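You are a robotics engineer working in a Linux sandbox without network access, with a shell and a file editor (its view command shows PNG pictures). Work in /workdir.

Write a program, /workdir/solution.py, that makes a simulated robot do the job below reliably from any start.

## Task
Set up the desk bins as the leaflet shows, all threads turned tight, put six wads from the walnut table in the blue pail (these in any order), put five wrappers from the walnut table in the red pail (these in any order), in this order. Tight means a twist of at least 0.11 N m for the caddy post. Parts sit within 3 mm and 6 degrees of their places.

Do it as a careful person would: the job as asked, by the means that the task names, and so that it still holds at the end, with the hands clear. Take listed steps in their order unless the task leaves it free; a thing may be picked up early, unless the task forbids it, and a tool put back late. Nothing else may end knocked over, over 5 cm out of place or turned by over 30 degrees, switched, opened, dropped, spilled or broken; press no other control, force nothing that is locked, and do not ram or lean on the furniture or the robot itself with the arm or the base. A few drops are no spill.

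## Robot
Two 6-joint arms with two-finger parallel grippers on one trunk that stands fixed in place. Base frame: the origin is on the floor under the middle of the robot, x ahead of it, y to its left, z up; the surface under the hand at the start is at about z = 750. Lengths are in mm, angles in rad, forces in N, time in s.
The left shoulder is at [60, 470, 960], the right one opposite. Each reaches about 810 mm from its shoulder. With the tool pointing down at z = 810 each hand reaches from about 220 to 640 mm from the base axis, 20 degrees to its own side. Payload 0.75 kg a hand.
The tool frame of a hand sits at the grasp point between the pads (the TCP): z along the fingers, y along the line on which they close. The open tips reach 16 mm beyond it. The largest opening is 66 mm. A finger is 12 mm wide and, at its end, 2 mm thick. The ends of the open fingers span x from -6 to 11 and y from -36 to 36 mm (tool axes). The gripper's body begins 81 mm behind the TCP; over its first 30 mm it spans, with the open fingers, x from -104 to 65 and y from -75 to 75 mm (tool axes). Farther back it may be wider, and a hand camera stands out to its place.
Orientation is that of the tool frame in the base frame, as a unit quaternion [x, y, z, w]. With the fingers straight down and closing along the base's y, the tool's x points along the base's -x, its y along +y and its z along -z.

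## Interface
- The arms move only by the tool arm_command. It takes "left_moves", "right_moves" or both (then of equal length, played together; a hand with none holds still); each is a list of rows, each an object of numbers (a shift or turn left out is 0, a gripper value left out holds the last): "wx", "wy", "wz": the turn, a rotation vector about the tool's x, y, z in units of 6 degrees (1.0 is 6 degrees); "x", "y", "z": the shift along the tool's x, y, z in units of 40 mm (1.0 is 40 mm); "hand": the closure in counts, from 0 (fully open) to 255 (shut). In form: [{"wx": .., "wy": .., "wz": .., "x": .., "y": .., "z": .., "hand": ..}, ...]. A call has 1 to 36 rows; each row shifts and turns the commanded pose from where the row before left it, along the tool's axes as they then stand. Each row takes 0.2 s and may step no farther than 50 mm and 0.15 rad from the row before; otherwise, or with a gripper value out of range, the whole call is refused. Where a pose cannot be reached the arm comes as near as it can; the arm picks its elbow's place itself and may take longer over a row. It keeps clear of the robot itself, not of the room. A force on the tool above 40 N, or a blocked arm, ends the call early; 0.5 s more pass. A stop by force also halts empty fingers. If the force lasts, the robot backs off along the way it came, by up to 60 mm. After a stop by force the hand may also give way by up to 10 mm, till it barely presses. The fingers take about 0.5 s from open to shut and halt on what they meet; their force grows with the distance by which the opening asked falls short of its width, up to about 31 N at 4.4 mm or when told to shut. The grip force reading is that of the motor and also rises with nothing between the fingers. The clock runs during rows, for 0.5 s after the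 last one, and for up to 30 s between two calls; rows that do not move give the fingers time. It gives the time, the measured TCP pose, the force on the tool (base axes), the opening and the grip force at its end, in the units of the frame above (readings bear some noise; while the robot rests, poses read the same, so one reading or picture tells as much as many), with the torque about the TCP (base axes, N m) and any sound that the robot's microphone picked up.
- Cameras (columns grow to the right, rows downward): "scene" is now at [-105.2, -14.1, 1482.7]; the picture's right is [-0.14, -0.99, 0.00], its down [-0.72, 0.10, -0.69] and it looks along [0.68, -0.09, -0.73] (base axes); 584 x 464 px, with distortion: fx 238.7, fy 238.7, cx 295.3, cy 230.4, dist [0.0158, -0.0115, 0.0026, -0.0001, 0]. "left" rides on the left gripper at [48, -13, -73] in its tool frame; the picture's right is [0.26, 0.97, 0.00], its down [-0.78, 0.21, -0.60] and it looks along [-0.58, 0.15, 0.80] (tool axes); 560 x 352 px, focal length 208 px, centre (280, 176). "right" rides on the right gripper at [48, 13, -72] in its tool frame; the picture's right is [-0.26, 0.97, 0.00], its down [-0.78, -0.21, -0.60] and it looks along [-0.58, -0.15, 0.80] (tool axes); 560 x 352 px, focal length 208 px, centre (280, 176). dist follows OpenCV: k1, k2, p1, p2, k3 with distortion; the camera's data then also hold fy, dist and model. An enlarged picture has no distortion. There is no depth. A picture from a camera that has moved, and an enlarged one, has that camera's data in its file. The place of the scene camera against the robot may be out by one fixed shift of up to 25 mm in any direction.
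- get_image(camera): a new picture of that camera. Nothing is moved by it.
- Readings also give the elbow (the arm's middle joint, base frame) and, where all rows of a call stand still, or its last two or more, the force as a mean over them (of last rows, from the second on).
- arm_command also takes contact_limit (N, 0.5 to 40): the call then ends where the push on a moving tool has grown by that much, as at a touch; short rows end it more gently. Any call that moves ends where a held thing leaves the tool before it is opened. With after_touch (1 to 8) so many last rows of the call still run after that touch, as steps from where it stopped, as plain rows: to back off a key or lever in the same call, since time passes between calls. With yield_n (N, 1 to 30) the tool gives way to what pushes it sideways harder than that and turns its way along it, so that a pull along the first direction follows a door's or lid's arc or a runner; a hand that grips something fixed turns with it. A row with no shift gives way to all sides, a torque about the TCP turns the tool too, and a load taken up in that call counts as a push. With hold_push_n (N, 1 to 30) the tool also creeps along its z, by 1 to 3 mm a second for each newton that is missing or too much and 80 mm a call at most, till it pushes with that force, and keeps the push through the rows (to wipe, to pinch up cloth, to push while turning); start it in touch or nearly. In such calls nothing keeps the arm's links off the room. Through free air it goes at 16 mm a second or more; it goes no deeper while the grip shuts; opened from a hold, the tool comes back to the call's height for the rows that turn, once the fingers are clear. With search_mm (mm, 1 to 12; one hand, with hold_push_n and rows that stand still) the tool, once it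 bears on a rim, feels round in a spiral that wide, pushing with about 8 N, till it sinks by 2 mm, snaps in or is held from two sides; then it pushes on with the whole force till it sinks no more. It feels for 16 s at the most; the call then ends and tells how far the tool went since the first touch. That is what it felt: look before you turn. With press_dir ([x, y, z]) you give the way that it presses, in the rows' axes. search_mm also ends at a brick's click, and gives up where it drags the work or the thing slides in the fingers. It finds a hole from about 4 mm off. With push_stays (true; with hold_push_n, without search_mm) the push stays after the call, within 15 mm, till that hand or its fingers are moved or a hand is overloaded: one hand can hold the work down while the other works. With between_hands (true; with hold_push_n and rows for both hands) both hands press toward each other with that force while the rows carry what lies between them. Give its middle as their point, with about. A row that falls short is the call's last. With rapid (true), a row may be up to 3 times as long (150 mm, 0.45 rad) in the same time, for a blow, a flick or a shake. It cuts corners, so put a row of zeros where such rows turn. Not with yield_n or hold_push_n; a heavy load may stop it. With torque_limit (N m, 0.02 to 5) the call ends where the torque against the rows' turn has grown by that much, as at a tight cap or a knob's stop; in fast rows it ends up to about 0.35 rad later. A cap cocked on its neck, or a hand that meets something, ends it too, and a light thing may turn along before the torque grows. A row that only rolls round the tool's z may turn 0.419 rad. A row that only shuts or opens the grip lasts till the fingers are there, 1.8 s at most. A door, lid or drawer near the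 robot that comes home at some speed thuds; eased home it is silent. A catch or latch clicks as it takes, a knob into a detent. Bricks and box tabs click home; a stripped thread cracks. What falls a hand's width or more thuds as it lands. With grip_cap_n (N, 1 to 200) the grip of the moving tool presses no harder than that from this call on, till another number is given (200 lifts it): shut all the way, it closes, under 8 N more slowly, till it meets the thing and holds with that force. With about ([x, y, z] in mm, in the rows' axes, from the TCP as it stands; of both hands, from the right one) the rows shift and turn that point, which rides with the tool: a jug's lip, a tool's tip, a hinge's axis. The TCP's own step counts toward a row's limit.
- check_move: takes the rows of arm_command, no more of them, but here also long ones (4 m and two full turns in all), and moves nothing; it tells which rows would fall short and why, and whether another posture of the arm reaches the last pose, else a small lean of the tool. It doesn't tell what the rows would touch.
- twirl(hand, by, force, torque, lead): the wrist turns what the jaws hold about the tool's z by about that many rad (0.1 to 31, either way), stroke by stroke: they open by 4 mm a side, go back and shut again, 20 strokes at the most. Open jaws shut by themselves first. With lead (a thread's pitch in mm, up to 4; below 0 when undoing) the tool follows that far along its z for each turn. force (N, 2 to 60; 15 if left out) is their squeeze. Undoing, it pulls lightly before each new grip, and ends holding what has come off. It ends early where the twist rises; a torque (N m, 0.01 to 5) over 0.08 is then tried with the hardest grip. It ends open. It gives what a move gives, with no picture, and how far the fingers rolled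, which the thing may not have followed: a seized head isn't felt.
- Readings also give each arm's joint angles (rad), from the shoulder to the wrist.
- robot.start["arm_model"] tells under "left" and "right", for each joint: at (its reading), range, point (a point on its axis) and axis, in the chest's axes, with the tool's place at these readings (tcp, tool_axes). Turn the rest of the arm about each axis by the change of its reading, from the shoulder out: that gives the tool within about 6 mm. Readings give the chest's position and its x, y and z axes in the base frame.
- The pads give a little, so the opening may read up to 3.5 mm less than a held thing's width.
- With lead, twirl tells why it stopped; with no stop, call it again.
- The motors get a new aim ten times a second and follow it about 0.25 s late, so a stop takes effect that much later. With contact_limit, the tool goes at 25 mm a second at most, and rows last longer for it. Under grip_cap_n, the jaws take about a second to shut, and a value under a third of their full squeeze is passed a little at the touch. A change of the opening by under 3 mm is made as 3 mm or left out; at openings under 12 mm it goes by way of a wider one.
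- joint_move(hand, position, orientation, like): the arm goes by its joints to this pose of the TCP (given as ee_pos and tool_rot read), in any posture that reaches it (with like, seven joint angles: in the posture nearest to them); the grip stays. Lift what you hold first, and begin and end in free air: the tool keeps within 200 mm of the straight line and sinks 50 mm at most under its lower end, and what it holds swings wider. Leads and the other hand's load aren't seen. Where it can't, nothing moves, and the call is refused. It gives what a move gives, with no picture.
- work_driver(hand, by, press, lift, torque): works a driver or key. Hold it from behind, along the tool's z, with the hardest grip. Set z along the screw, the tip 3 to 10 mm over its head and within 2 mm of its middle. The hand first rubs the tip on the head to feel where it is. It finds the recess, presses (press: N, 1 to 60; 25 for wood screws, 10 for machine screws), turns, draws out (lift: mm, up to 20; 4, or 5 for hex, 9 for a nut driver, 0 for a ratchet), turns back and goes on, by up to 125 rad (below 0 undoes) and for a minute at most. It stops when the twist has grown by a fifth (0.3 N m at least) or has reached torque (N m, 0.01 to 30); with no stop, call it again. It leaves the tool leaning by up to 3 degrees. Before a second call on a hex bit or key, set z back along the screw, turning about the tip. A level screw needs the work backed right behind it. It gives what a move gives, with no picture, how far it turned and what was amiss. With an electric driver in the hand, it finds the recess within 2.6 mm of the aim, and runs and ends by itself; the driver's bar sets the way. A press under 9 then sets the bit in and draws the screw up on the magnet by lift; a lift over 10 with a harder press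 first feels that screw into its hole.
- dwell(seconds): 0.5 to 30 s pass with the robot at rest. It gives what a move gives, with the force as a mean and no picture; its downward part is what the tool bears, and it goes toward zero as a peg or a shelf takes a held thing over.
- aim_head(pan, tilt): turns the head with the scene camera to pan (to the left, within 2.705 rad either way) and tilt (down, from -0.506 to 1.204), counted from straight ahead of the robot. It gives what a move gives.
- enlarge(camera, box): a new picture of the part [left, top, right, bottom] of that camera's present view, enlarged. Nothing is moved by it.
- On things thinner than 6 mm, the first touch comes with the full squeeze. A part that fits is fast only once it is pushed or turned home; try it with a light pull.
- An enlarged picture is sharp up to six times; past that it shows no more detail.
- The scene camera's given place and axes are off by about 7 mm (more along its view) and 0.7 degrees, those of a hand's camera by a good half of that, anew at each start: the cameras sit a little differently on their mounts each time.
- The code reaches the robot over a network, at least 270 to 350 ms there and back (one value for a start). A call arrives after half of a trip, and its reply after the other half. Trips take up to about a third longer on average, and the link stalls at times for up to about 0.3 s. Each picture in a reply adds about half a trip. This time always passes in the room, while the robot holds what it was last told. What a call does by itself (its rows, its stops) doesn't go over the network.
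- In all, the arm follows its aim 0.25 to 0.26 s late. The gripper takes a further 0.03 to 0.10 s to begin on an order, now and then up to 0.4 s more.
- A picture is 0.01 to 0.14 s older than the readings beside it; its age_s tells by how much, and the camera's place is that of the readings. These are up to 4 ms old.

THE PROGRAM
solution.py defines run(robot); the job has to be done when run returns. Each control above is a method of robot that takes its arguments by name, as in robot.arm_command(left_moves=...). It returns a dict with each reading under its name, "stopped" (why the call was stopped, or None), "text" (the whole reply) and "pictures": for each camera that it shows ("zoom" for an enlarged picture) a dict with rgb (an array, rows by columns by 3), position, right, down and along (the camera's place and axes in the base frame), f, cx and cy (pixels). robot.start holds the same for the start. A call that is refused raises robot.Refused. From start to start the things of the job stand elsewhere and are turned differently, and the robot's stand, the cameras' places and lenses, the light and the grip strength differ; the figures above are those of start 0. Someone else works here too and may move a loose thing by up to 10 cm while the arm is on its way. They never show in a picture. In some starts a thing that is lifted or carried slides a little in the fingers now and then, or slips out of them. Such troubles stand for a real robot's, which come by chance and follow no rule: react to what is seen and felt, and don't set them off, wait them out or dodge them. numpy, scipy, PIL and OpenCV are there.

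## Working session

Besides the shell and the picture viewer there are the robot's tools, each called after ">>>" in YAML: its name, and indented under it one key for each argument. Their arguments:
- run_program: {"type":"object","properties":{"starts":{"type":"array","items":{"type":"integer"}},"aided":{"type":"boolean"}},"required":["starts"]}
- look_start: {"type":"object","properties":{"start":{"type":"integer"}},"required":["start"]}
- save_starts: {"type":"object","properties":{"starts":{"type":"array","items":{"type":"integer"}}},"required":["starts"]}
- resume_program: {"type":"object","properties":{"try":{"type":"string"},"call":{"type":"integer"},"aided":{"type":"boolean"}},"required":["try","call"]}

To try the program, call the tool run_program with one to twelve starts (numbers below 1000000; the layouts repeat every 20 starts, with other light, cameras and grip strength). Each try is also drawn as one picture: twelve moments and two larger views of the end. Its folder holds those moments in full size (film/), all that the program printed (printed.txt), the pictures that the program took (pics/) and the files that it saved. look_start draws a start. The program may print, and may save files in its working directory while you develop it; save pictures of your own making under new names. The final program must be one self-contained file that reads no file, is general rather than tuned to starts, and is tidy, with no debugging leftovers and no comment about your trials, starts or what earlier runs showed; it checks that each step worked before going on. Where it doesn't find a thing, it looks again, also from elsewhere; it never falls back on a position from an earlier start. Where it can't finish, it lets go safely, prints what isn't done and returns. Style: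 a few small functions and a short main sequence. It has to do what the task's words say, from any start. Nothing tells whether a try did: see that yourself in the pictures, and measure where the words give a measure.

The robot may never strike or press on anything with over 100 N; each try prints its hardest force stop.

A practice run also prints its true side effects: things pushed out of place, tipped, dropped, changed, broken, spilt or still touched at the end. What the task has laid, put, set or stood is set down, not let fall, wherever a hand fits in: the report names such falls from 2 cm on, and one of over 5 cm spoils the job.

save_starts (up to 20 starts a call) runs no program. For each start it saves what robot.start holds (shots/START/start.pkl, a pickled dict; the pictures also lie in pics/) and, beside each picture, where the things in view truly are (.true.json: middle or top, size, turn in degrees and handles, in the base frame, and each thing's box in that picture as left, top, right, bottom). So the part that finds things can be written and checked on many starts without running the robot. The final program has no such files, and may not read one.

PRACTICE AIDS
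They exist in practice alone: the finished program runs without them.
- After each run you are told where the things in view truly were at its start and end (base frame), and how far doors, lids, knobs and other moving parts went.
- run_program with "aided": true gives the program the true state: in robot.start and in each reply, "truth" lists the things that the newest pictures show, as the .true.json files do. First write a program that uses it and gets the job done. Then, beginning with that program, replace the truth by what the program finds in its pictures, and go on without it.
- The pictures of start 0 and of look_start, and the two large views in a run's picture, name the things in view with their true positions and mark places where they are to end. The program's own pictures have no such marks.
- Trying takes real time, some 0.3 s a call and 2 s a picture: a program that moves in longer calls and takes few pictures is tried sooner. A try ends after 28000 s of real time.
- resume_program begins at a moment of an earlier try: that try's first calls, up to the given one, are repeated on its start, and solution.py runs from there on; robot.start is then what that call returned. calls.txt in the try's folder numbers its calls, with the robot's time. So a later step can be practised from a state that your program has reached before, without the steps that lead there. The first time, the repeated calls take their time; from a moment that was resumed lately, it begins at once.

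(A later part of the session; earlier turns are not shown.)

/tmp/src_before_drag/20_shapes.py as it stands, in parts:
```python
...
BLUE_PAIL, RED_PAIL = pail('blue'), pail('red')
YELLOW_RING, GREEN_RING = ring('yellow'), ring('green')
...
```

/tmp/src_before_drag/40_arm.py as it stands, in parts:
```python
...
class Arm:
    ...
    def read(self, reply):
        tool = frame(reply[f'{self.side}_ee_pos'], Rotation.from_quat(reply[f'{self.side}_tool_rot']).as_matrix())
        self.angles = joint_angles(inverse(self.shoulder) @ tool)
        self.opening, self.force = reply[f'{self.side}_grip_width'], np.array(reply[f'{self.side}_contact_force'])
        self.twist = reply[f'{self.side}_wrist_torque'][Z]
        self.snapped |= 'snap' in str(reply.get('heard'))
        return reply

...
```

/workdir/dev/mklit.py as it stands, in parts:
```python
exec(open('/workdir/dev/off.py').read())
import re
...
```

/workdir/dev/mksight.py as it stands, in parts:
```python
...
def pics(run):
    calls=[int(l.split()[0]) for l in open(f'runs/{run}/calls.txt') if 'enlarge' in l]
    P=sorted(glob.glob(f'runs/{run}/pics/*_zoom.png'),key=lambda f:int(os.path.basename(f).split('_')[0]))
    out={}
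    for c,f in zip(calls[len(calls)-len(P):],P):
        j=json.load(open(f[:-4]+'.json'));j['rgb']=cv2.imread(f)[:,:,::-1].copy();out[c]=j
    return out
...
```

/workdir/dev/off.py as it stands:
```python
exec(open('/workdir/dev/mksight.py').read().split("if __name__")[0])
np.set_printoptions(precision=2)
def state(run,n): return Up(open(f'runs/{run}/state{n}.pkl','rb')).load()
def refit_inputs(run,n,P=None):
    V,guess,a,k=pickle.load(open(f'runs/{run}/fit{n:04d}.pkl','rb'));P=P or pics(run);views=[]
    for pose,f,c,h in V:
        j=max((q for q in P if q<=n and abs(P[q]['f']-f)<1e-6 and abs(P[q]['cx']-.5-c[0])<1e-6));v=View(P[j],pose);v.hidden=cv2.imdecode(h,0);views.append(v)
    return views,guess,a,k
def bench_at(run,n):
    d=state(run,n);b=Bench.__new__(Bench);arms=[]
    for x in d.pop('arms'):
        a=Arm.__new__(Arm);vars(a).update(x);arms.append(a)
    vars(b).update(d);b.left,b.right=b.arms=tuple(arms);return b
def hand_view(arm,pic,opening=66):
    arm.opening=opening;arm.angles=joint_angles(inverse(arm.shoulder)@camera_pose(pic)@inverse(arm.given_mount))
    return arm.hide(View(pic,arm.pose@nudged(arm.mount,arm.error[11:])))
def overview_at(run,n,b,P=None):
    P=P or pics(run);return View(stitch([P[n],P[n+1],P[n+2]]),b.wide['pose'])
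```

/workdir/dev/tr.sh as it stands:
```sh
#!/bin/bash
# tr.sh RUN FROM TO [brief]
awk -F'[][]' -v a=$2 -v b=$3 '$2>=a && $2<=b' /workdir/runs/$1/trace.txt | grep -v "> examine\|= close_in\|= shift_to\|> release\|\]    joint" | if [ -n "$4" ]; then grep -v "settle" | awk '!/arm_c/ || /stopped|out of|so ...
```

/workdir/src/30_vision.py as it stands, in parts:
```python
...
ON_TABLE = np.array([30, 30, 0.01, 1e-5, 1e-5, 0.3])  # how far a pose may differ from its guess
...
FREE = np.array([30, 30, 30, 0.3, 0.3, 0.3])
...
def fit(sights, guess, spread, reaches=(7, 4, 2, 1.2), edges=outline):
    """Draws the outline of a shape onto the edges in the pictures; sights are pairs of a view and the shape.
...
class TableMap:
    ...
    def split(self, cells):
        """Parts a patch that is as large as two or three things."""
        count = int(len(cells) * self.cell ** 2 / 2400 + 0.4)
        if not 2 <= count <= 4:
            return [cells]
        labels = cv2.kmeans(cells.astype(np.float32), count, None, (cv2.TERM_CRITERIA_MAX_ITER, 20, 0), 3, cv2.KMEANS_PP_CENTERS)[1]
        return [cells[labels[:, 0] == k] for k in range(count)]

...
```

```bash
cd /workdir && for d in runs/05[6789]_start* runs/064_start*; do s=$(grep -h "is_down.*ring" $d/trace.txt | grep "<10.5" | awk '{printf "%s%s ",substr($3,1,1),substr($5,1,1)}' | cut -c1-50); [ -n "$s" ] && echo "${d:5} $s"; done; diff <(sed -n '/^def measure_up/,/^def snap_home/p' /tmp/src_before_drag/80_steps.py) <(sed -n '/^def measure_up/,/^def snap_home/p' src/80_steps.py)
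```

```text
057_start45 yT gT 
057_start46 yT gT 
057_start47 yT gT 
058_start49 yT gT 
058_start51 yT gT 
058_start54 yF yT gT 
058_start55 yT gT 
059_start57 yT gT 
059_start58 yF yT gF gT 
059_start59 yT gT 
059_start60 yT gT 
059_start61 yT 
059_start62 yT gT 
059_start63 yT gT 
064_start54 yF 
064_start57 yF yF yF yF yF yF yF yF yF yF yF yF yF yF yF yF yF
064_start58 yF yF yF yF 
064_start59 yT gF gF gF gF gF gF gF gF gF gF gF gF gT 
064_start60 yT gF 
064_start63 yT gF gF gT 
```

```bash
cd /workdir && cat > /tmp/a.py <<'E'
exec(open('/workdir/dev/off.py').read())
import re
XYZ=np.array([30,30,30,1e-5,1e-5,1e-5])
np.set_printoptions(precision=1)
for d in sorted(glob.glob('runs/05[789]_start*')+glob.glob('runs/064_start*')):
    run=d[5:];L=open(d+'/trace.txt').read().split('\n');P=None
    for col,ring_,pail_ in (('yellow',YELLOW_RING,BLUE_PAIL),('green',GREEN_RING,RED_PAIL)):
        k=next((i for i,l in enumerate(L) if f'> put_in' in l and f'{col} ring' in l or '> hook_in' in l and 0),None)
        k=next((i for i,l in enumerate(L) if f'STEP lay the {col}' in l),None)
        if k is None: continue
        j=next((i for i in range(k,len(L)) if 'is_down' in L[i]),None)
        if j is None: continue
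        fr=[l for l in L[k:j] if f'fit {pail_.name}' in l]
        if not fr: continue
        n=int(fr[-1][1:fr[-1].index(']')]);P=P or pics(run)
        nr=n-4
        try:
            v,g,a,kw=refit_inputs(run,n,P);vr,gr,_,_=refit_inputs(run,nr,P)
        except Exception as e: print(run,col,'x',e);continue
        sh=replace(pail_,sunk=22)
        pj,sj=fit([(w,sh) for w in v],g,ON_TABLE);ps,ss=fit([(v[1],sh)],g,ON_TABLE);ph,s2=fit([(v[0],sh)],ps,XYZ)
        rj,_=fit([(w,ring_) for w in vr],gr,FREE);rs,s3=fit([(vr[1],ring_)],rj,np.array([30,30,.01,.3,.3,1e-5]));rh,s4=fit([(vr[0],ring_)],rj,XYZ)
        D=lambda a,b:(a-b)[:3,3]
        print(run,col[0],L[j].split()[4][0],'pail scene',D(ps,g)[:2],'joint',D(pj,g)[:2],'hand-scene',D(ph,ps),f'{s2:.2f}','| ring hand-joint',D(rh,rj),f'{s4:.2f}','scene-joint',D(rs,rj)[:2])
E
python3 /tmp/a.py
```

```text
057_start45 y T pail scene [-0.8  1. ] joint [-0.8  0.8] hand-scene [-1.   0.   0.5] 1.00 | ring hand-joint [-0.6 -0.1  0. ] 0.97 scene-joint [ 0.1 -0. ]
057_start45 g T pail scene [-1.  -0.7] joint [-1.6 -0.6] hand-scene [-1.8  0.8  0.5] 0.73 | ring hand-joint [-6.3 10.8  5.2] 0.57 scene-joint [-5.3  2.2]
057_start46 y T pail scene [2.9 0.5] joint [ 1.5 -0.2] hand-scene [-1.2 -0.3  0.6] 0.98 | ring hand-joint [-0.7  0.2  0.1] 0.99 scene-joint [ 0.1 -0. ]
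057_start46 g T pail scene [1.2 1.9] joint [1.2 1.8] hand-scene [-0.6  0.4 -1.1] 0.67 | ring hand-joint [-1.   0.2 -0. ] 0.90 scene-joint [ 0.1 -0. ]
057_start47 y T pail scene [2.  0.8] joint [ 0.8 -1.1] hand-scene [-4.5 -2.6  0.8] 0.90 | ring hand-joint [-0.4 -0.2  0.2] 0.97 scene-joint [ 0.3 -0.1]
057_start47 g T pail scene [3.9 1. ] joint [1.5 1.5] hand-scene [-2.3  0.4  0.3] 0.85 | ring hand-joint [-2.7  1.1 -0.8] 0.71 scene-joint [0.1 0. ]
058_start49 y T pail scene [-2.2 -0.4] joint [-1.7 -0.4] hand-scene [-0.   0.5  0.6] 1.00 | ring hand-joint [-0.4  0.2  0.3] 0.98 scene-joint [ 0.4 -0.2]
058_start49 g T pail scene [0.5 0.2] joint [0.5 0.3] hand-scene [-1.1  0.6  1.2] 0.70 | ring hand-joint [ 1.   0.9 -2.9] 0.61 scene-joint [-0.1  0. ]
058_start51 y T pail scene [2.6 2.7] joint [0.8 1.4] hand-scene [-4.5 -2.1  0.9] 0.96 | ring hand-joint [-0.3 -0.2  0.1] 0.96 scene-joint [ 0.8 -0.1]
058_start51 g T pail scene [-0.4  0.3] joint [-0.6  0.4] hand-scene [-0.1  2.4 -1. ] 0.98 | ring hand-joint [-0.7  1.  -1.5] 0.80 scene-joint [0. 0.]
058_start54 y F pail scene [1.6 3. ] joint [1.6 2.8] hand-scene [-1.7  0.7  1.9] 1.00 | ring hand-joint [-0.1 -0.1 -0.7] 0.99 scene-joint [0.3 0.1]
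058_start54 g T pail scene [ 1.8 -2.6] joint [ 0.9 -2.6] hand-scene [-1.1 -0.3 -0.3] 0.93 | ring hand-joint [  2.6 -10.6   3.7] 0.44 scene-joint [-2.1  5.6]
058_start55 y T pail scene [ 1.8 -1.9] joint [ 1.4 -2.2] hand-scene [-1.7  1.4  1.9] 0.93 | ring hand-joint [-0.6  0.6  0.6] 1.00 scene-joint [0.4 0.1]
058_start55 g T pail scene [ 2.  -2.1] joint [ 1.2 -2. ] hand-scene [-2.6  4.3 -2.8] 0.89 | ring hand-joint [ 1.4  1.8 -4.5] 0.67 scene-joint [ 0. -0.]
059_start57 y T pail scene [ 1.9 -2.2] joint [ 1.2 -2.5] hand-scene [-1.3 -0.1  1.1] 1.00 | ring hand-joint [-0.2  0.1  0.1] 0.99 scene-joint [0.3 0.1]
059_start57 g T pail scene [ 1.8 -1.8] joint [ 1.4 -2. ] hand-scene [ 1.2  0.  -1.7] 0.93 | ring hand-joint [-0.1  0.  -0. ] 0.95 scene-joint [0.8 0. ]
059_start58 y F pail scene [1.4 0.3] joint [1.4 0.4] hand-scene [ 0.8  0.5 -0.7] 0.81 | ring hand-joint [ 0.   0.1 -0.1] 1.01 scene-joint [1.3 0.4]
059_start58 g F pail scene [ 1.8 -2.6] joint [ 1.7 -2.6] hand-scene [-1.6  3.  -2.2] 0.40 | ring hand-joint [ 10.7   5.2 -22.7] 0.44 scene-joint [ 0.1 -0.1]
059_start59 y T pail scene [ 3.1 -0.9] joint [ 1.6 -0.6] hand-scene [-1.9  0.3  0.3] 0.86 | ring hand-joint [ 0.  0. -0.] 1.00 scene-joint [0.6 0.1]
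059_start59 g T pail scene [ 0.6 -2.4] joint [-0.6 -2.2] hand-scene [ -4.1 -17.1  11.3] 0.65 | ring hand-joint [-0.4  0.  -0.7] 0.91 scene-joint [ 0.2 -0.1]
059_start60 y T pail scene [-0.6  1.6] joint [-0.5  1.4] hand-scene [-3.7 -0.5  1.2] 0.77 | ring hand-joint [-0.5  0.1  0.3] 0.95 scene-joint [ 0.7 -0.3]
059_start60 g T pail scene [ 3.3 -1.8] joint [ 2.8 -1.6] hand-scene [ 0.5  3.4 -0.9] 0.88 | ring hand-joint [-0.7  0.8 -0.6] 0.95 scene-joint [-0.1  0. ]
059_start61 y T pail scene [1.5 3.1] joint [1.2 2.1] hand-scene [-0.7 -2.7 -0.2] 0.53 | ring hand-joint [ 0.4  0.4 -0.1] 0.13 scene-joint [7.4 6.2]
059_start62 y T pail scene [-0.5 -2.3] joint [-0.4 -2.1] hand-scene [-0.5  0.7  0.5] 0.93 | ring hand-joint [-0.1  0.   0.1] 0.98 scene-joint [ 1.  -0.5]
059_start62 g T pail scene [-1.  -2.2] joint [-1.  -2.2] hand-scene [-0.5  0.3  0.7] 0.74 | ring hand-joint [-0.4 -0.2  0.2] 0.78 scene-joint [ 1.  -0.2]
059_start63 y T pail scene [-0.4  1.1] joint [-1.2  0.8] hand-scene [-0.8 -0.5  0.1] 1.02 | ring hand-joint [-0.4  0.   0. ] 1.01 scene-joint [0.4 0. ]
059_start63 g T pail scene [ 3.5 -1.3] joint [ 3.5 -1.1] hand-scene [-3.8  0.1  0.8] 1.00 | ring hand-joint [-0.8  0.4 -0.1] 0.84 scene-joint [ 0.2 -0.1]
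064_start54 y F pail scene [1.3 0.4] joint [ 1.4 -0.2] hand-scene [-1.  -0.6  0.5] 0.73 | ring hand-joint [-0.5  0.  -0.3] 0.83 scene-joint [ 0.1 -0.1]
064_start57 y F pail scene [ 0.7 -2.2] joint [-0.7 -2.7] hand-scene [-0.9  0.1  1.1] 1.00 | ring hand-joint [-0.8  0.4  0.3] 0.95 scene-joint [-0.  -0.1]
064_start57 g F pail scene [ 2. -2.] joint [ 2.  -1.9] hand-scene [-0.6 -0.8  1.3] 1.00 | ring hand-joint [ 0.3  0.7 -1.6] 0.76 scene-joint [1.  0.5]
064_start58 y F pail scene [ 3.7 -0.5] joint [ 3.5 -0.3] hand-scene [-1.7  0.4  0.4] 1.00 | ring hand-joint [-0.2  0.6 -0.2] 0.98 scene-joint [ 1.  -0.1]
064_start59 y T pail scene [2.6 2.2] joint [2. 2.] hand-scene [-0.7 -0.4 -0.1] 0.80 | ring hand-joint [-0.  -1.6  0.2] 0.62 scene-joint [3.5 1.3]
064_start59 g F pail scene [ 0.5 -1.5] joint [ 0.4 -1.5] hand-scene [-2.6  0.8 -0.4] 0.30 | ring hand-joint [ 0.5  0.4 -4.6] 0.50 scene-joint [ 3.7 -3.2]
064_start60 y T pail scene [1.9 1.4] joint [1.4 1. ] hand-scene [-1.2  0.1  0.8] 1.00 | ring hand-joint [ 0.2  0.3 -1. ] 0.83 scene-joint [3.3 0.5]
064_start60 g F pail scene [ 1.8 -1.1] joint [ 1.8 -1.1] hand-scene [ -4.   16.2 -10.4] 0.87 | ring hand-joint [ 0.   0.4 -0.8] 0.89 scene-joint [ 0.2 -0.1]
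064_start63 y T pail scene [2.2 2.7] joint [1.1 1.8] hand-scene [-1.4 -0.6  0.3] 0.89 | ring hand-joint [-0.9 -0.1 -3.6] 0.65 scene-joint [ 1.  -0.5]
064_start63 g F pail scene [ 0.8 -1.4] joint [ 0.8 -1.5] hand-scene [ 4.3  1.1 -4.3] 0.96 | ring hand-joint [-0.8  0.6 -0.5] 0.41 scene-joint [11.9  1.5]
```

```bash
cd /workdir && for r in 59:green 60:green 54:yellow 63:green; do s=${r%:*}; c=${r#*:}; n=$(grep -n "STEP lay the $c" runs/064_start$s/trace.txt | head -1 | cut -d[ -f2 | cut -d] -f1); echo "== $s"; dev/tr.sh 064_start$s $n $((n+60)) | awk '/put_in/{p=1} /close_in/{print} p{print} /is_down/{exit}' | grep -v "trim\|fit caddy" | cut -c1-140 | tail -n 16; done
```

```text
== 59
[464] > close_in right green ring . <[-56.2 12.7 18. ] y75.0 t0.0>
== 60
[615] > close_in right green ring . <[-57.6 2.3 18. ] y-90.0 t0.0>
== 54
[742] > close_in left yellow ring . <[-48.7 30.8 18. ] y-120.0 t0.0>
== 63
[522] > close_in right green ring . <[-56.2 -12.7 18. ] y-75.0 t0.0>
```

```bash
cd /workdir && for r in 59:464 60:615 54:742; do s=${r%:*}; n=${r#*:}; echo "== $s"; dev/tr.sh 064_start$s $((n+6)) $((n+32)) | grep -v "trim\|fit caddy" | awk '{print} /is_down/{exit}' | cut -c1-140; done
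```

```text
== 59
[470] arm_c r n=1 p=[ 605. -586.7 838.3] F=[-4.8 1. 0.9] w=33.6 T=0.01 t=848.5
[471] arm_c r n=4 p=[ 609.3 -586.9 799. ] F=[-5.4 0.7 1.3] w=33.6 T=0.04 t=850.2
[471] settle [ 1. -1.3 1.4 -0.1 -0.5 0. ] -> [ 1. -1.3 1.4 -0.1 -0.5 0. ] 0
[472] arm_c r n=5 {'contact_limit': 10} p=[ 606.5 -586. 767.2] F=[-7.8 0.9 2.3] w=33.4 T=-0.01 t=852.4
[473] arm_c r n=1 {'grip_cap_n': 200} p=[ 607.3 -586.1 767.6] F=[-9. 1.7 1.9] w=7.8 T=0.0 t=853.6
[474] arm_c r n=5 p=[ 608.4 -586.3 781.4] F=[ 9.3 -1. -3.2] w=7.7 T=0.02 t=855.5
[475] arm_c r n=23 p=[ 356.7 -168. 906.7] F=[ 4.7 4. -0.6] w=7.6 T=-0.04 t=861.2
[477] fit green ring <[ 360.6 -106.6 890. ] y88.3 t0.7> d [ 0.1 -1.4 -0.9 -0.2 0.1 0. ] share 0.38
[477] fit green ring <[ 361.6 -107.2 897.4] y88.4 t4.9> d [ 1.2 -1.4 6.2 5.3 -1. -0. ] share 0.98
[477] fit green ring <[ 361.6 -107.1 897.4] y88.0 t5.0> d [-1.9 -0.4 6.6 8.8 10.5 0. ] share 0.97
[477] fit green ring <[ 361.6 -107.1 897.4] y88.8 t5.0> d [ 4.2 -2.3 5.1 1.8 -12.5 0. ] share 0.98
[477] fit green ring <[ 361.6 -107.1 897.4] y87.6 t5.0> d [-5.2 0.6 6.2 12.6 22.9 0. ] share 0.98
[477] fit green ring <[ 361.6 -107.2 897.4] y89.2 t4.9> d [ 7. -3.2 3.2 -1.9 -25. 0. ] share 0.99
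[481] fit red pail <[360.3 -95.7 758. ] y-91.5 t0.0> d [ 0.4 -1.5 -0. -0. 0. -0. ] share 0.98
[482] arm_c r n=2 p=[ 354.1 -154.8 899.5] F=[-2.8 -3.8 -0.7] w=7.4 T=0.05 t=865.9
[483] arm_c r n=11 p=[ 355.3 -155.9 899.4] F=[-0.9 -1.6 -1.2] w=5.8 T=0.0 t=868.9
[483] settle [-1.6 0.8 -0.4 0.2 -0. -0.1] -> [-0.4 -0.3 -0.6 -0. 0. 0.1] 1
[484] arm_c r n=5 p=[ 355.7 -155.9 895.7] F=[-4.7 -5.4 15. ] w=5.8 T=-0.02 t=870.8
[485] arm_c r n=3 p=[ 356. -155.7 895.6] F=[-2.1 -2.9 18.2] w=5.8 T=-0.01 t=872.3
[487] fit green ring <[360.2 -96. 881.7] y88.5 t0.5> d [-0.5 -0.1 1.7 0.1 -0.1 0. ] share 0.20
[487] fit green ring <[361.3 -96.1 904.8] y89.7 t22.7> d [ 0.9 -0. 24.5 21.4 -6.6 -0. ] share 0.93
[487] fit green ring <[361. -95.7 904.7] y88.3 t23.1> d [-1.3 1. 24.6 25.7 5.6 -0. ] share 0.93
[487] fit green ring <[361.3 -96.2 904.1] y91.0 t22.5> d [ 2.7 -0.7 23.2 17.6 -17.8 0. ] share 0.81
[487] fit green ring <[361.2 -95.6 904.3] y86.7 t23.2> d [-3.1 1.7 23.9 30. 18.4 -0. ] share 0.94
[487] fit green ring <[361.6 -96.2 903.8] y92.4 t22.5> d [ 4.6 -1.4 21.9 13.7 -30.5 -0. ] share 0.78
[487] is_down green ring False 64.2<10.5 [ 0.7 0.1 38.7 22.4 -5.9 -1.3] w 5.8
== 60
[621] arm_c r n=1 p=[ 622.5 -505. 840. ] F=[-0.6 0.7 0.1] w=33.8 T=0.03 t=1096.0
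[622] arm_c r n=4 p=[ 623.8 -504.9 798.5] F=[-7.7 1. 1. ] w=33.8 T=-0.02 t=1097.7
[622] settle [-1.2 0.6 1.5 0. 0.2 0.2] -> [-1.2 0.6 1.5 0. 0.2 0.2] 0
[623] arm_c r n=5 {'contact_limit': 10} p=[ 622.4 -504.9 766.4] F=[-3.1 0.4 1.9] w=33.8 T=0.01 t=1100.1
[624] arm_c r n=1 {'grip_cap_n': 200} p=[ 623.1 -505. 766.2] F=[1.2 0.2 2. ] w=7.8 T=0.02 t=1101.5
[625] arm_c r n=5 p=[ 623.4 -505. 779. ] F=[ 9.4 -0.6 -3.2] w=7.8 T=0.0 t=1103.3
[626] arm_c r n=21 p=[ 357.2 -154. 904.5] F=[ 3.6 4.7 -1.3] w=7.6 T=-0.02 t=1108.8
[628] fit green ring <[363.3 -95.4 891.7] y86.6 t1.3> d [-2.1 -3.5 3.5 1.4 0.4 -0. ] share 0.96
[632] fit red pail <[364.2 -82. 758. ] y-93.1 t0.0> d [ 1.8 -1.1 0. -0. 0. 0. ] share 0.98
[633] arm_c r n=2 p=[ 358.3 -140.1 896.1] F=[-4.2 -4. 0.5] w=7.6 T=-0.01 t=1113.7
[634] arm_c r n=11 p=[ 357.1 -140.2 895.6] F=[ 0.9 1.8 -1.2] w=7.6 T=-0.01 t=1116.8
[635] arm_c r n=11 p=[ 357.9 -140.9 897.7] F=[ 2.4 2.8 -0.3] w=7.6 T=-0.02 t=1119.8
[635] settle [ 1.2 0.8 -2. -0.3 0. 0.2] -> [ 0.8 0.1 -0.3 0.1 -0.1 -0.1] 2
[636] arm_c r n=5 p=[ 356.3 -140.6 890.4] F=[-2. -3. 8.] w=7.6 T=-0.05 t=1121.8
[637] arm_c r n=2 p=[ 356.3 -140.6 888.9] F=[-2.6 -2.6 3.7] w=7.6 T=0.0 t=1123.0
[639] fit green ring <[363. -81.2 877.1] y86.8 t1.6> d [-0.5 0.5 2.1 1.5 0.1 -0. ] share 0.94
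[639] is_down green ring False 12.8<10.5 [-1.2 0.8 11.1 1.5 -0.2 -0.1] w 7.6
== 54
[748] arm_c l n=11 p=[549. 537.1 797.7] F=[-2.9 -1. 0.9] w=33.6 T=0.02 t=1286.3
[748] settle [-1.6 0.2 0.4 0.1 0.1 0.2] -> [-1.4 0.1 0.5 -0.1 0.1 -0. ] 1
[749] arm_c l n=5 {'contact_limit': 10} p=[550.3 537.4 768. ] F=[-2.4 -0.4 2.3] w=33.6 T=0.01 t=1288.6
[750] arm_c l n=1 {'grip_cap_n': 200} p=[551.9 537.2 767.9] F=[-0.3 0.8 0.9] w=8.8 T=0.01 t=1289.9
[751] arm_c l n=5 p=[550.9 537.8 779. ] F=[-0.4 -0.5 -2.6] w=8.8 T=0.04 t=1291.7
[752] arm_c l n=22 p=[399.3 133.7 909.5] F=[ 0.3 -1.5 1.5] w=8.8 T=0.03 t=1297.2
[754] fit yellow ring <[368.8 86.4 896.2] y-91.1 t1.3> d [ 1.5 -1.3 2.8 -1. 1. -0. ] share 0.95
[758] fit blue pail <[366.9 75.2 758. ] y-91.4 t0.0> d [ 1.4 -0.2 0. -0. -0. -0. ] share 0.65
[759] arm_c l n=2 p=[396.9 120.2 896.5] F=[-4.1 4.4 -0.1] w=8.8 T=0.01 t=1301.7
[759] settle [-0.3 -0.5 -1.4 0. 0.2 -0.3] -> [-0.3 -0.5 -1.4 0. 0.2 -0.3] 0
[760] arm_c l n=5 p=[399.2 121.2 889.1] F=[ 1.3 -0.4 10.1] w=8.8 T=-0.1 t=1303.6
[761] arm_c l n=2 p=[398.8 121. 888.3] F=[-0.3 0.6 6.9] w=8.8 T=-0.01 t=1304.8
[763] fit yellow ring <[369.7 74.9 875.5] y-91.6 t0.4> d [ 1.2 -0.6 1.2 -0. 0.1 -0. ] share 0.46
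[763] fit yellow ring <[367. 74.2 879.7] y-91.3 t7.6> d [-1.1 -0.6 5.5 -2.9 7.1 -0. ] share 0.96
[763] fit yellow ring <[367. 74.2 879.7] y-91.0 t7.5> d [-3.4 0.8 5.5 3.3 17.4 -0. ] share 0.96
[763] fit yellow ring <[366.9 74.2 879.7] y-91.6 t7.6> d [ 1.1 -2. 5. -9.2 -3.2 0. ] share 0.96
[763] fit yellow ring <[367. 74.2 879.7] y-90.7 t7.5> d [-5.8 2.3 4.8 10. 28.5 -0. ] share 0.96
[763] fit yellow ring <[367. 74.2 879.7] y-92.0 t7.6> d [ 3.5 -3.3 3.8 -16. -14.3 0. ] share 0.97
[763] is_down yellow ring False 22.0<10.5 [ 0.1 -1. 13.7 -3.2 6.8 0.5] w 8.8
```

```bash
cd /workdir && dev/tr.sh 064_start60 640 662 | grep -v "trim\|fit caddy" | cut -c1-140 | head -24; W=430 dev/pic.py 064_start60:f639,f643 064_start58:f731,f735 064_start54:f763,f767 4
```

```text
[640] arm_c r n=3 p=[ 355.4 -141.3 897. ] F=[-3.8 -3.6 -2. ] w=7.6 T=-0.01 t=1125.8
[641] arm_c r n=4 p=[ 355.1 -151.6 908.7] F=[ 3. 6.2 -1.7] w=7.6 T=0.02 t=1127.4
[643] fit green ring <[361. -92.6 895.9] y87.3 t0.9> d [-0.6 -0.2 1.2 0.7 0.3 0. ] share 0.92
[647] fit red pail <[356.1 -84.9 758. ] y-93.2 t0.0> d [-6.2 -3.9 -0. 0. -0. 0. ] share 0.08
[647] ## trouble mount green ring . : the red pail is no longer where it was
[647] checkpoint trouble 647
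[647] > recover
[648] arm_c r n=1 p=[ 354.9 -152.4 909.1] F=[ 3.7 4.9 -2. ] w=7.6 T=0.04 t=1132.1
[649] arm_c r n=23 p=[ 278.9 -518.6 1084.7] F=[ 3.7 -0.6 1.5] w=7.6 T=-0.01 t=1137.9
[654] fit blue sign <[ 518.1 -533.1 758. ] y-111.7 t0.0> d [ 1.1 -0.5 -0. 0. -0. -1.2] share 1.00
[654] > pick_for green ring . right a(12, 4, 4)
[655] arm_c r n=20 p=[ 307.7 -117.5 913.2] F=[ 0.2 -0.3 5.8] w=7.1 T=-0.02 t=1146.4
[657] fit green ring <[356. -91.3 908.1] y27.1 t0.5> d [-4.8 -0. 8.5 0. -0.3 -0. ] share 0.44
[657] fit green ring <[360.5 -89.4 906.4] y27.2 t6.2> d [ 0.6 2. 6.1 2.3 -5.6 0. ] share 0.63
[657] fit green ring <[363.9 -85.3 901.8] y27.0 t9.4> d [ 4.9 4.2 1.9 -3.3 -11. 0. ] share 0.46
[657] fit green ring <[360.4 -89.8 906.8] y27.4 t6.3> d [-0.4 3.2 5.9 12.2 -0.4 0. ] share 0.68
[657] fit green ring <[366.3 -82. 898.4] y27.0 t13.2> d [ 8.4 5.5 -1.7 -10.2 -16.5 -0. ] share 0.40
[657] fit green ring <[361.4 -88.8 905.6] y27.4 t6.8> d [-0.4 5.9 3.4 24.9 5.6 -0. ] share 0.55
[661] fit red pail <[367.7 -81.6 758. ] y-93.1 t0.0> d [ 5.4 -0.7 0. -0. -0. 0. ] share 0.11
[661] ## trouble mount green ring . : the red pail is no longer where it was
[661] checkpoint trouble 661
[661] > recover
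[662] arm_c r n=1 p=[ 307.4 -117.9 912.4] F=[-0.5 -0.1 6.4] w=6.9 T=-0.02 t=1151.1
```

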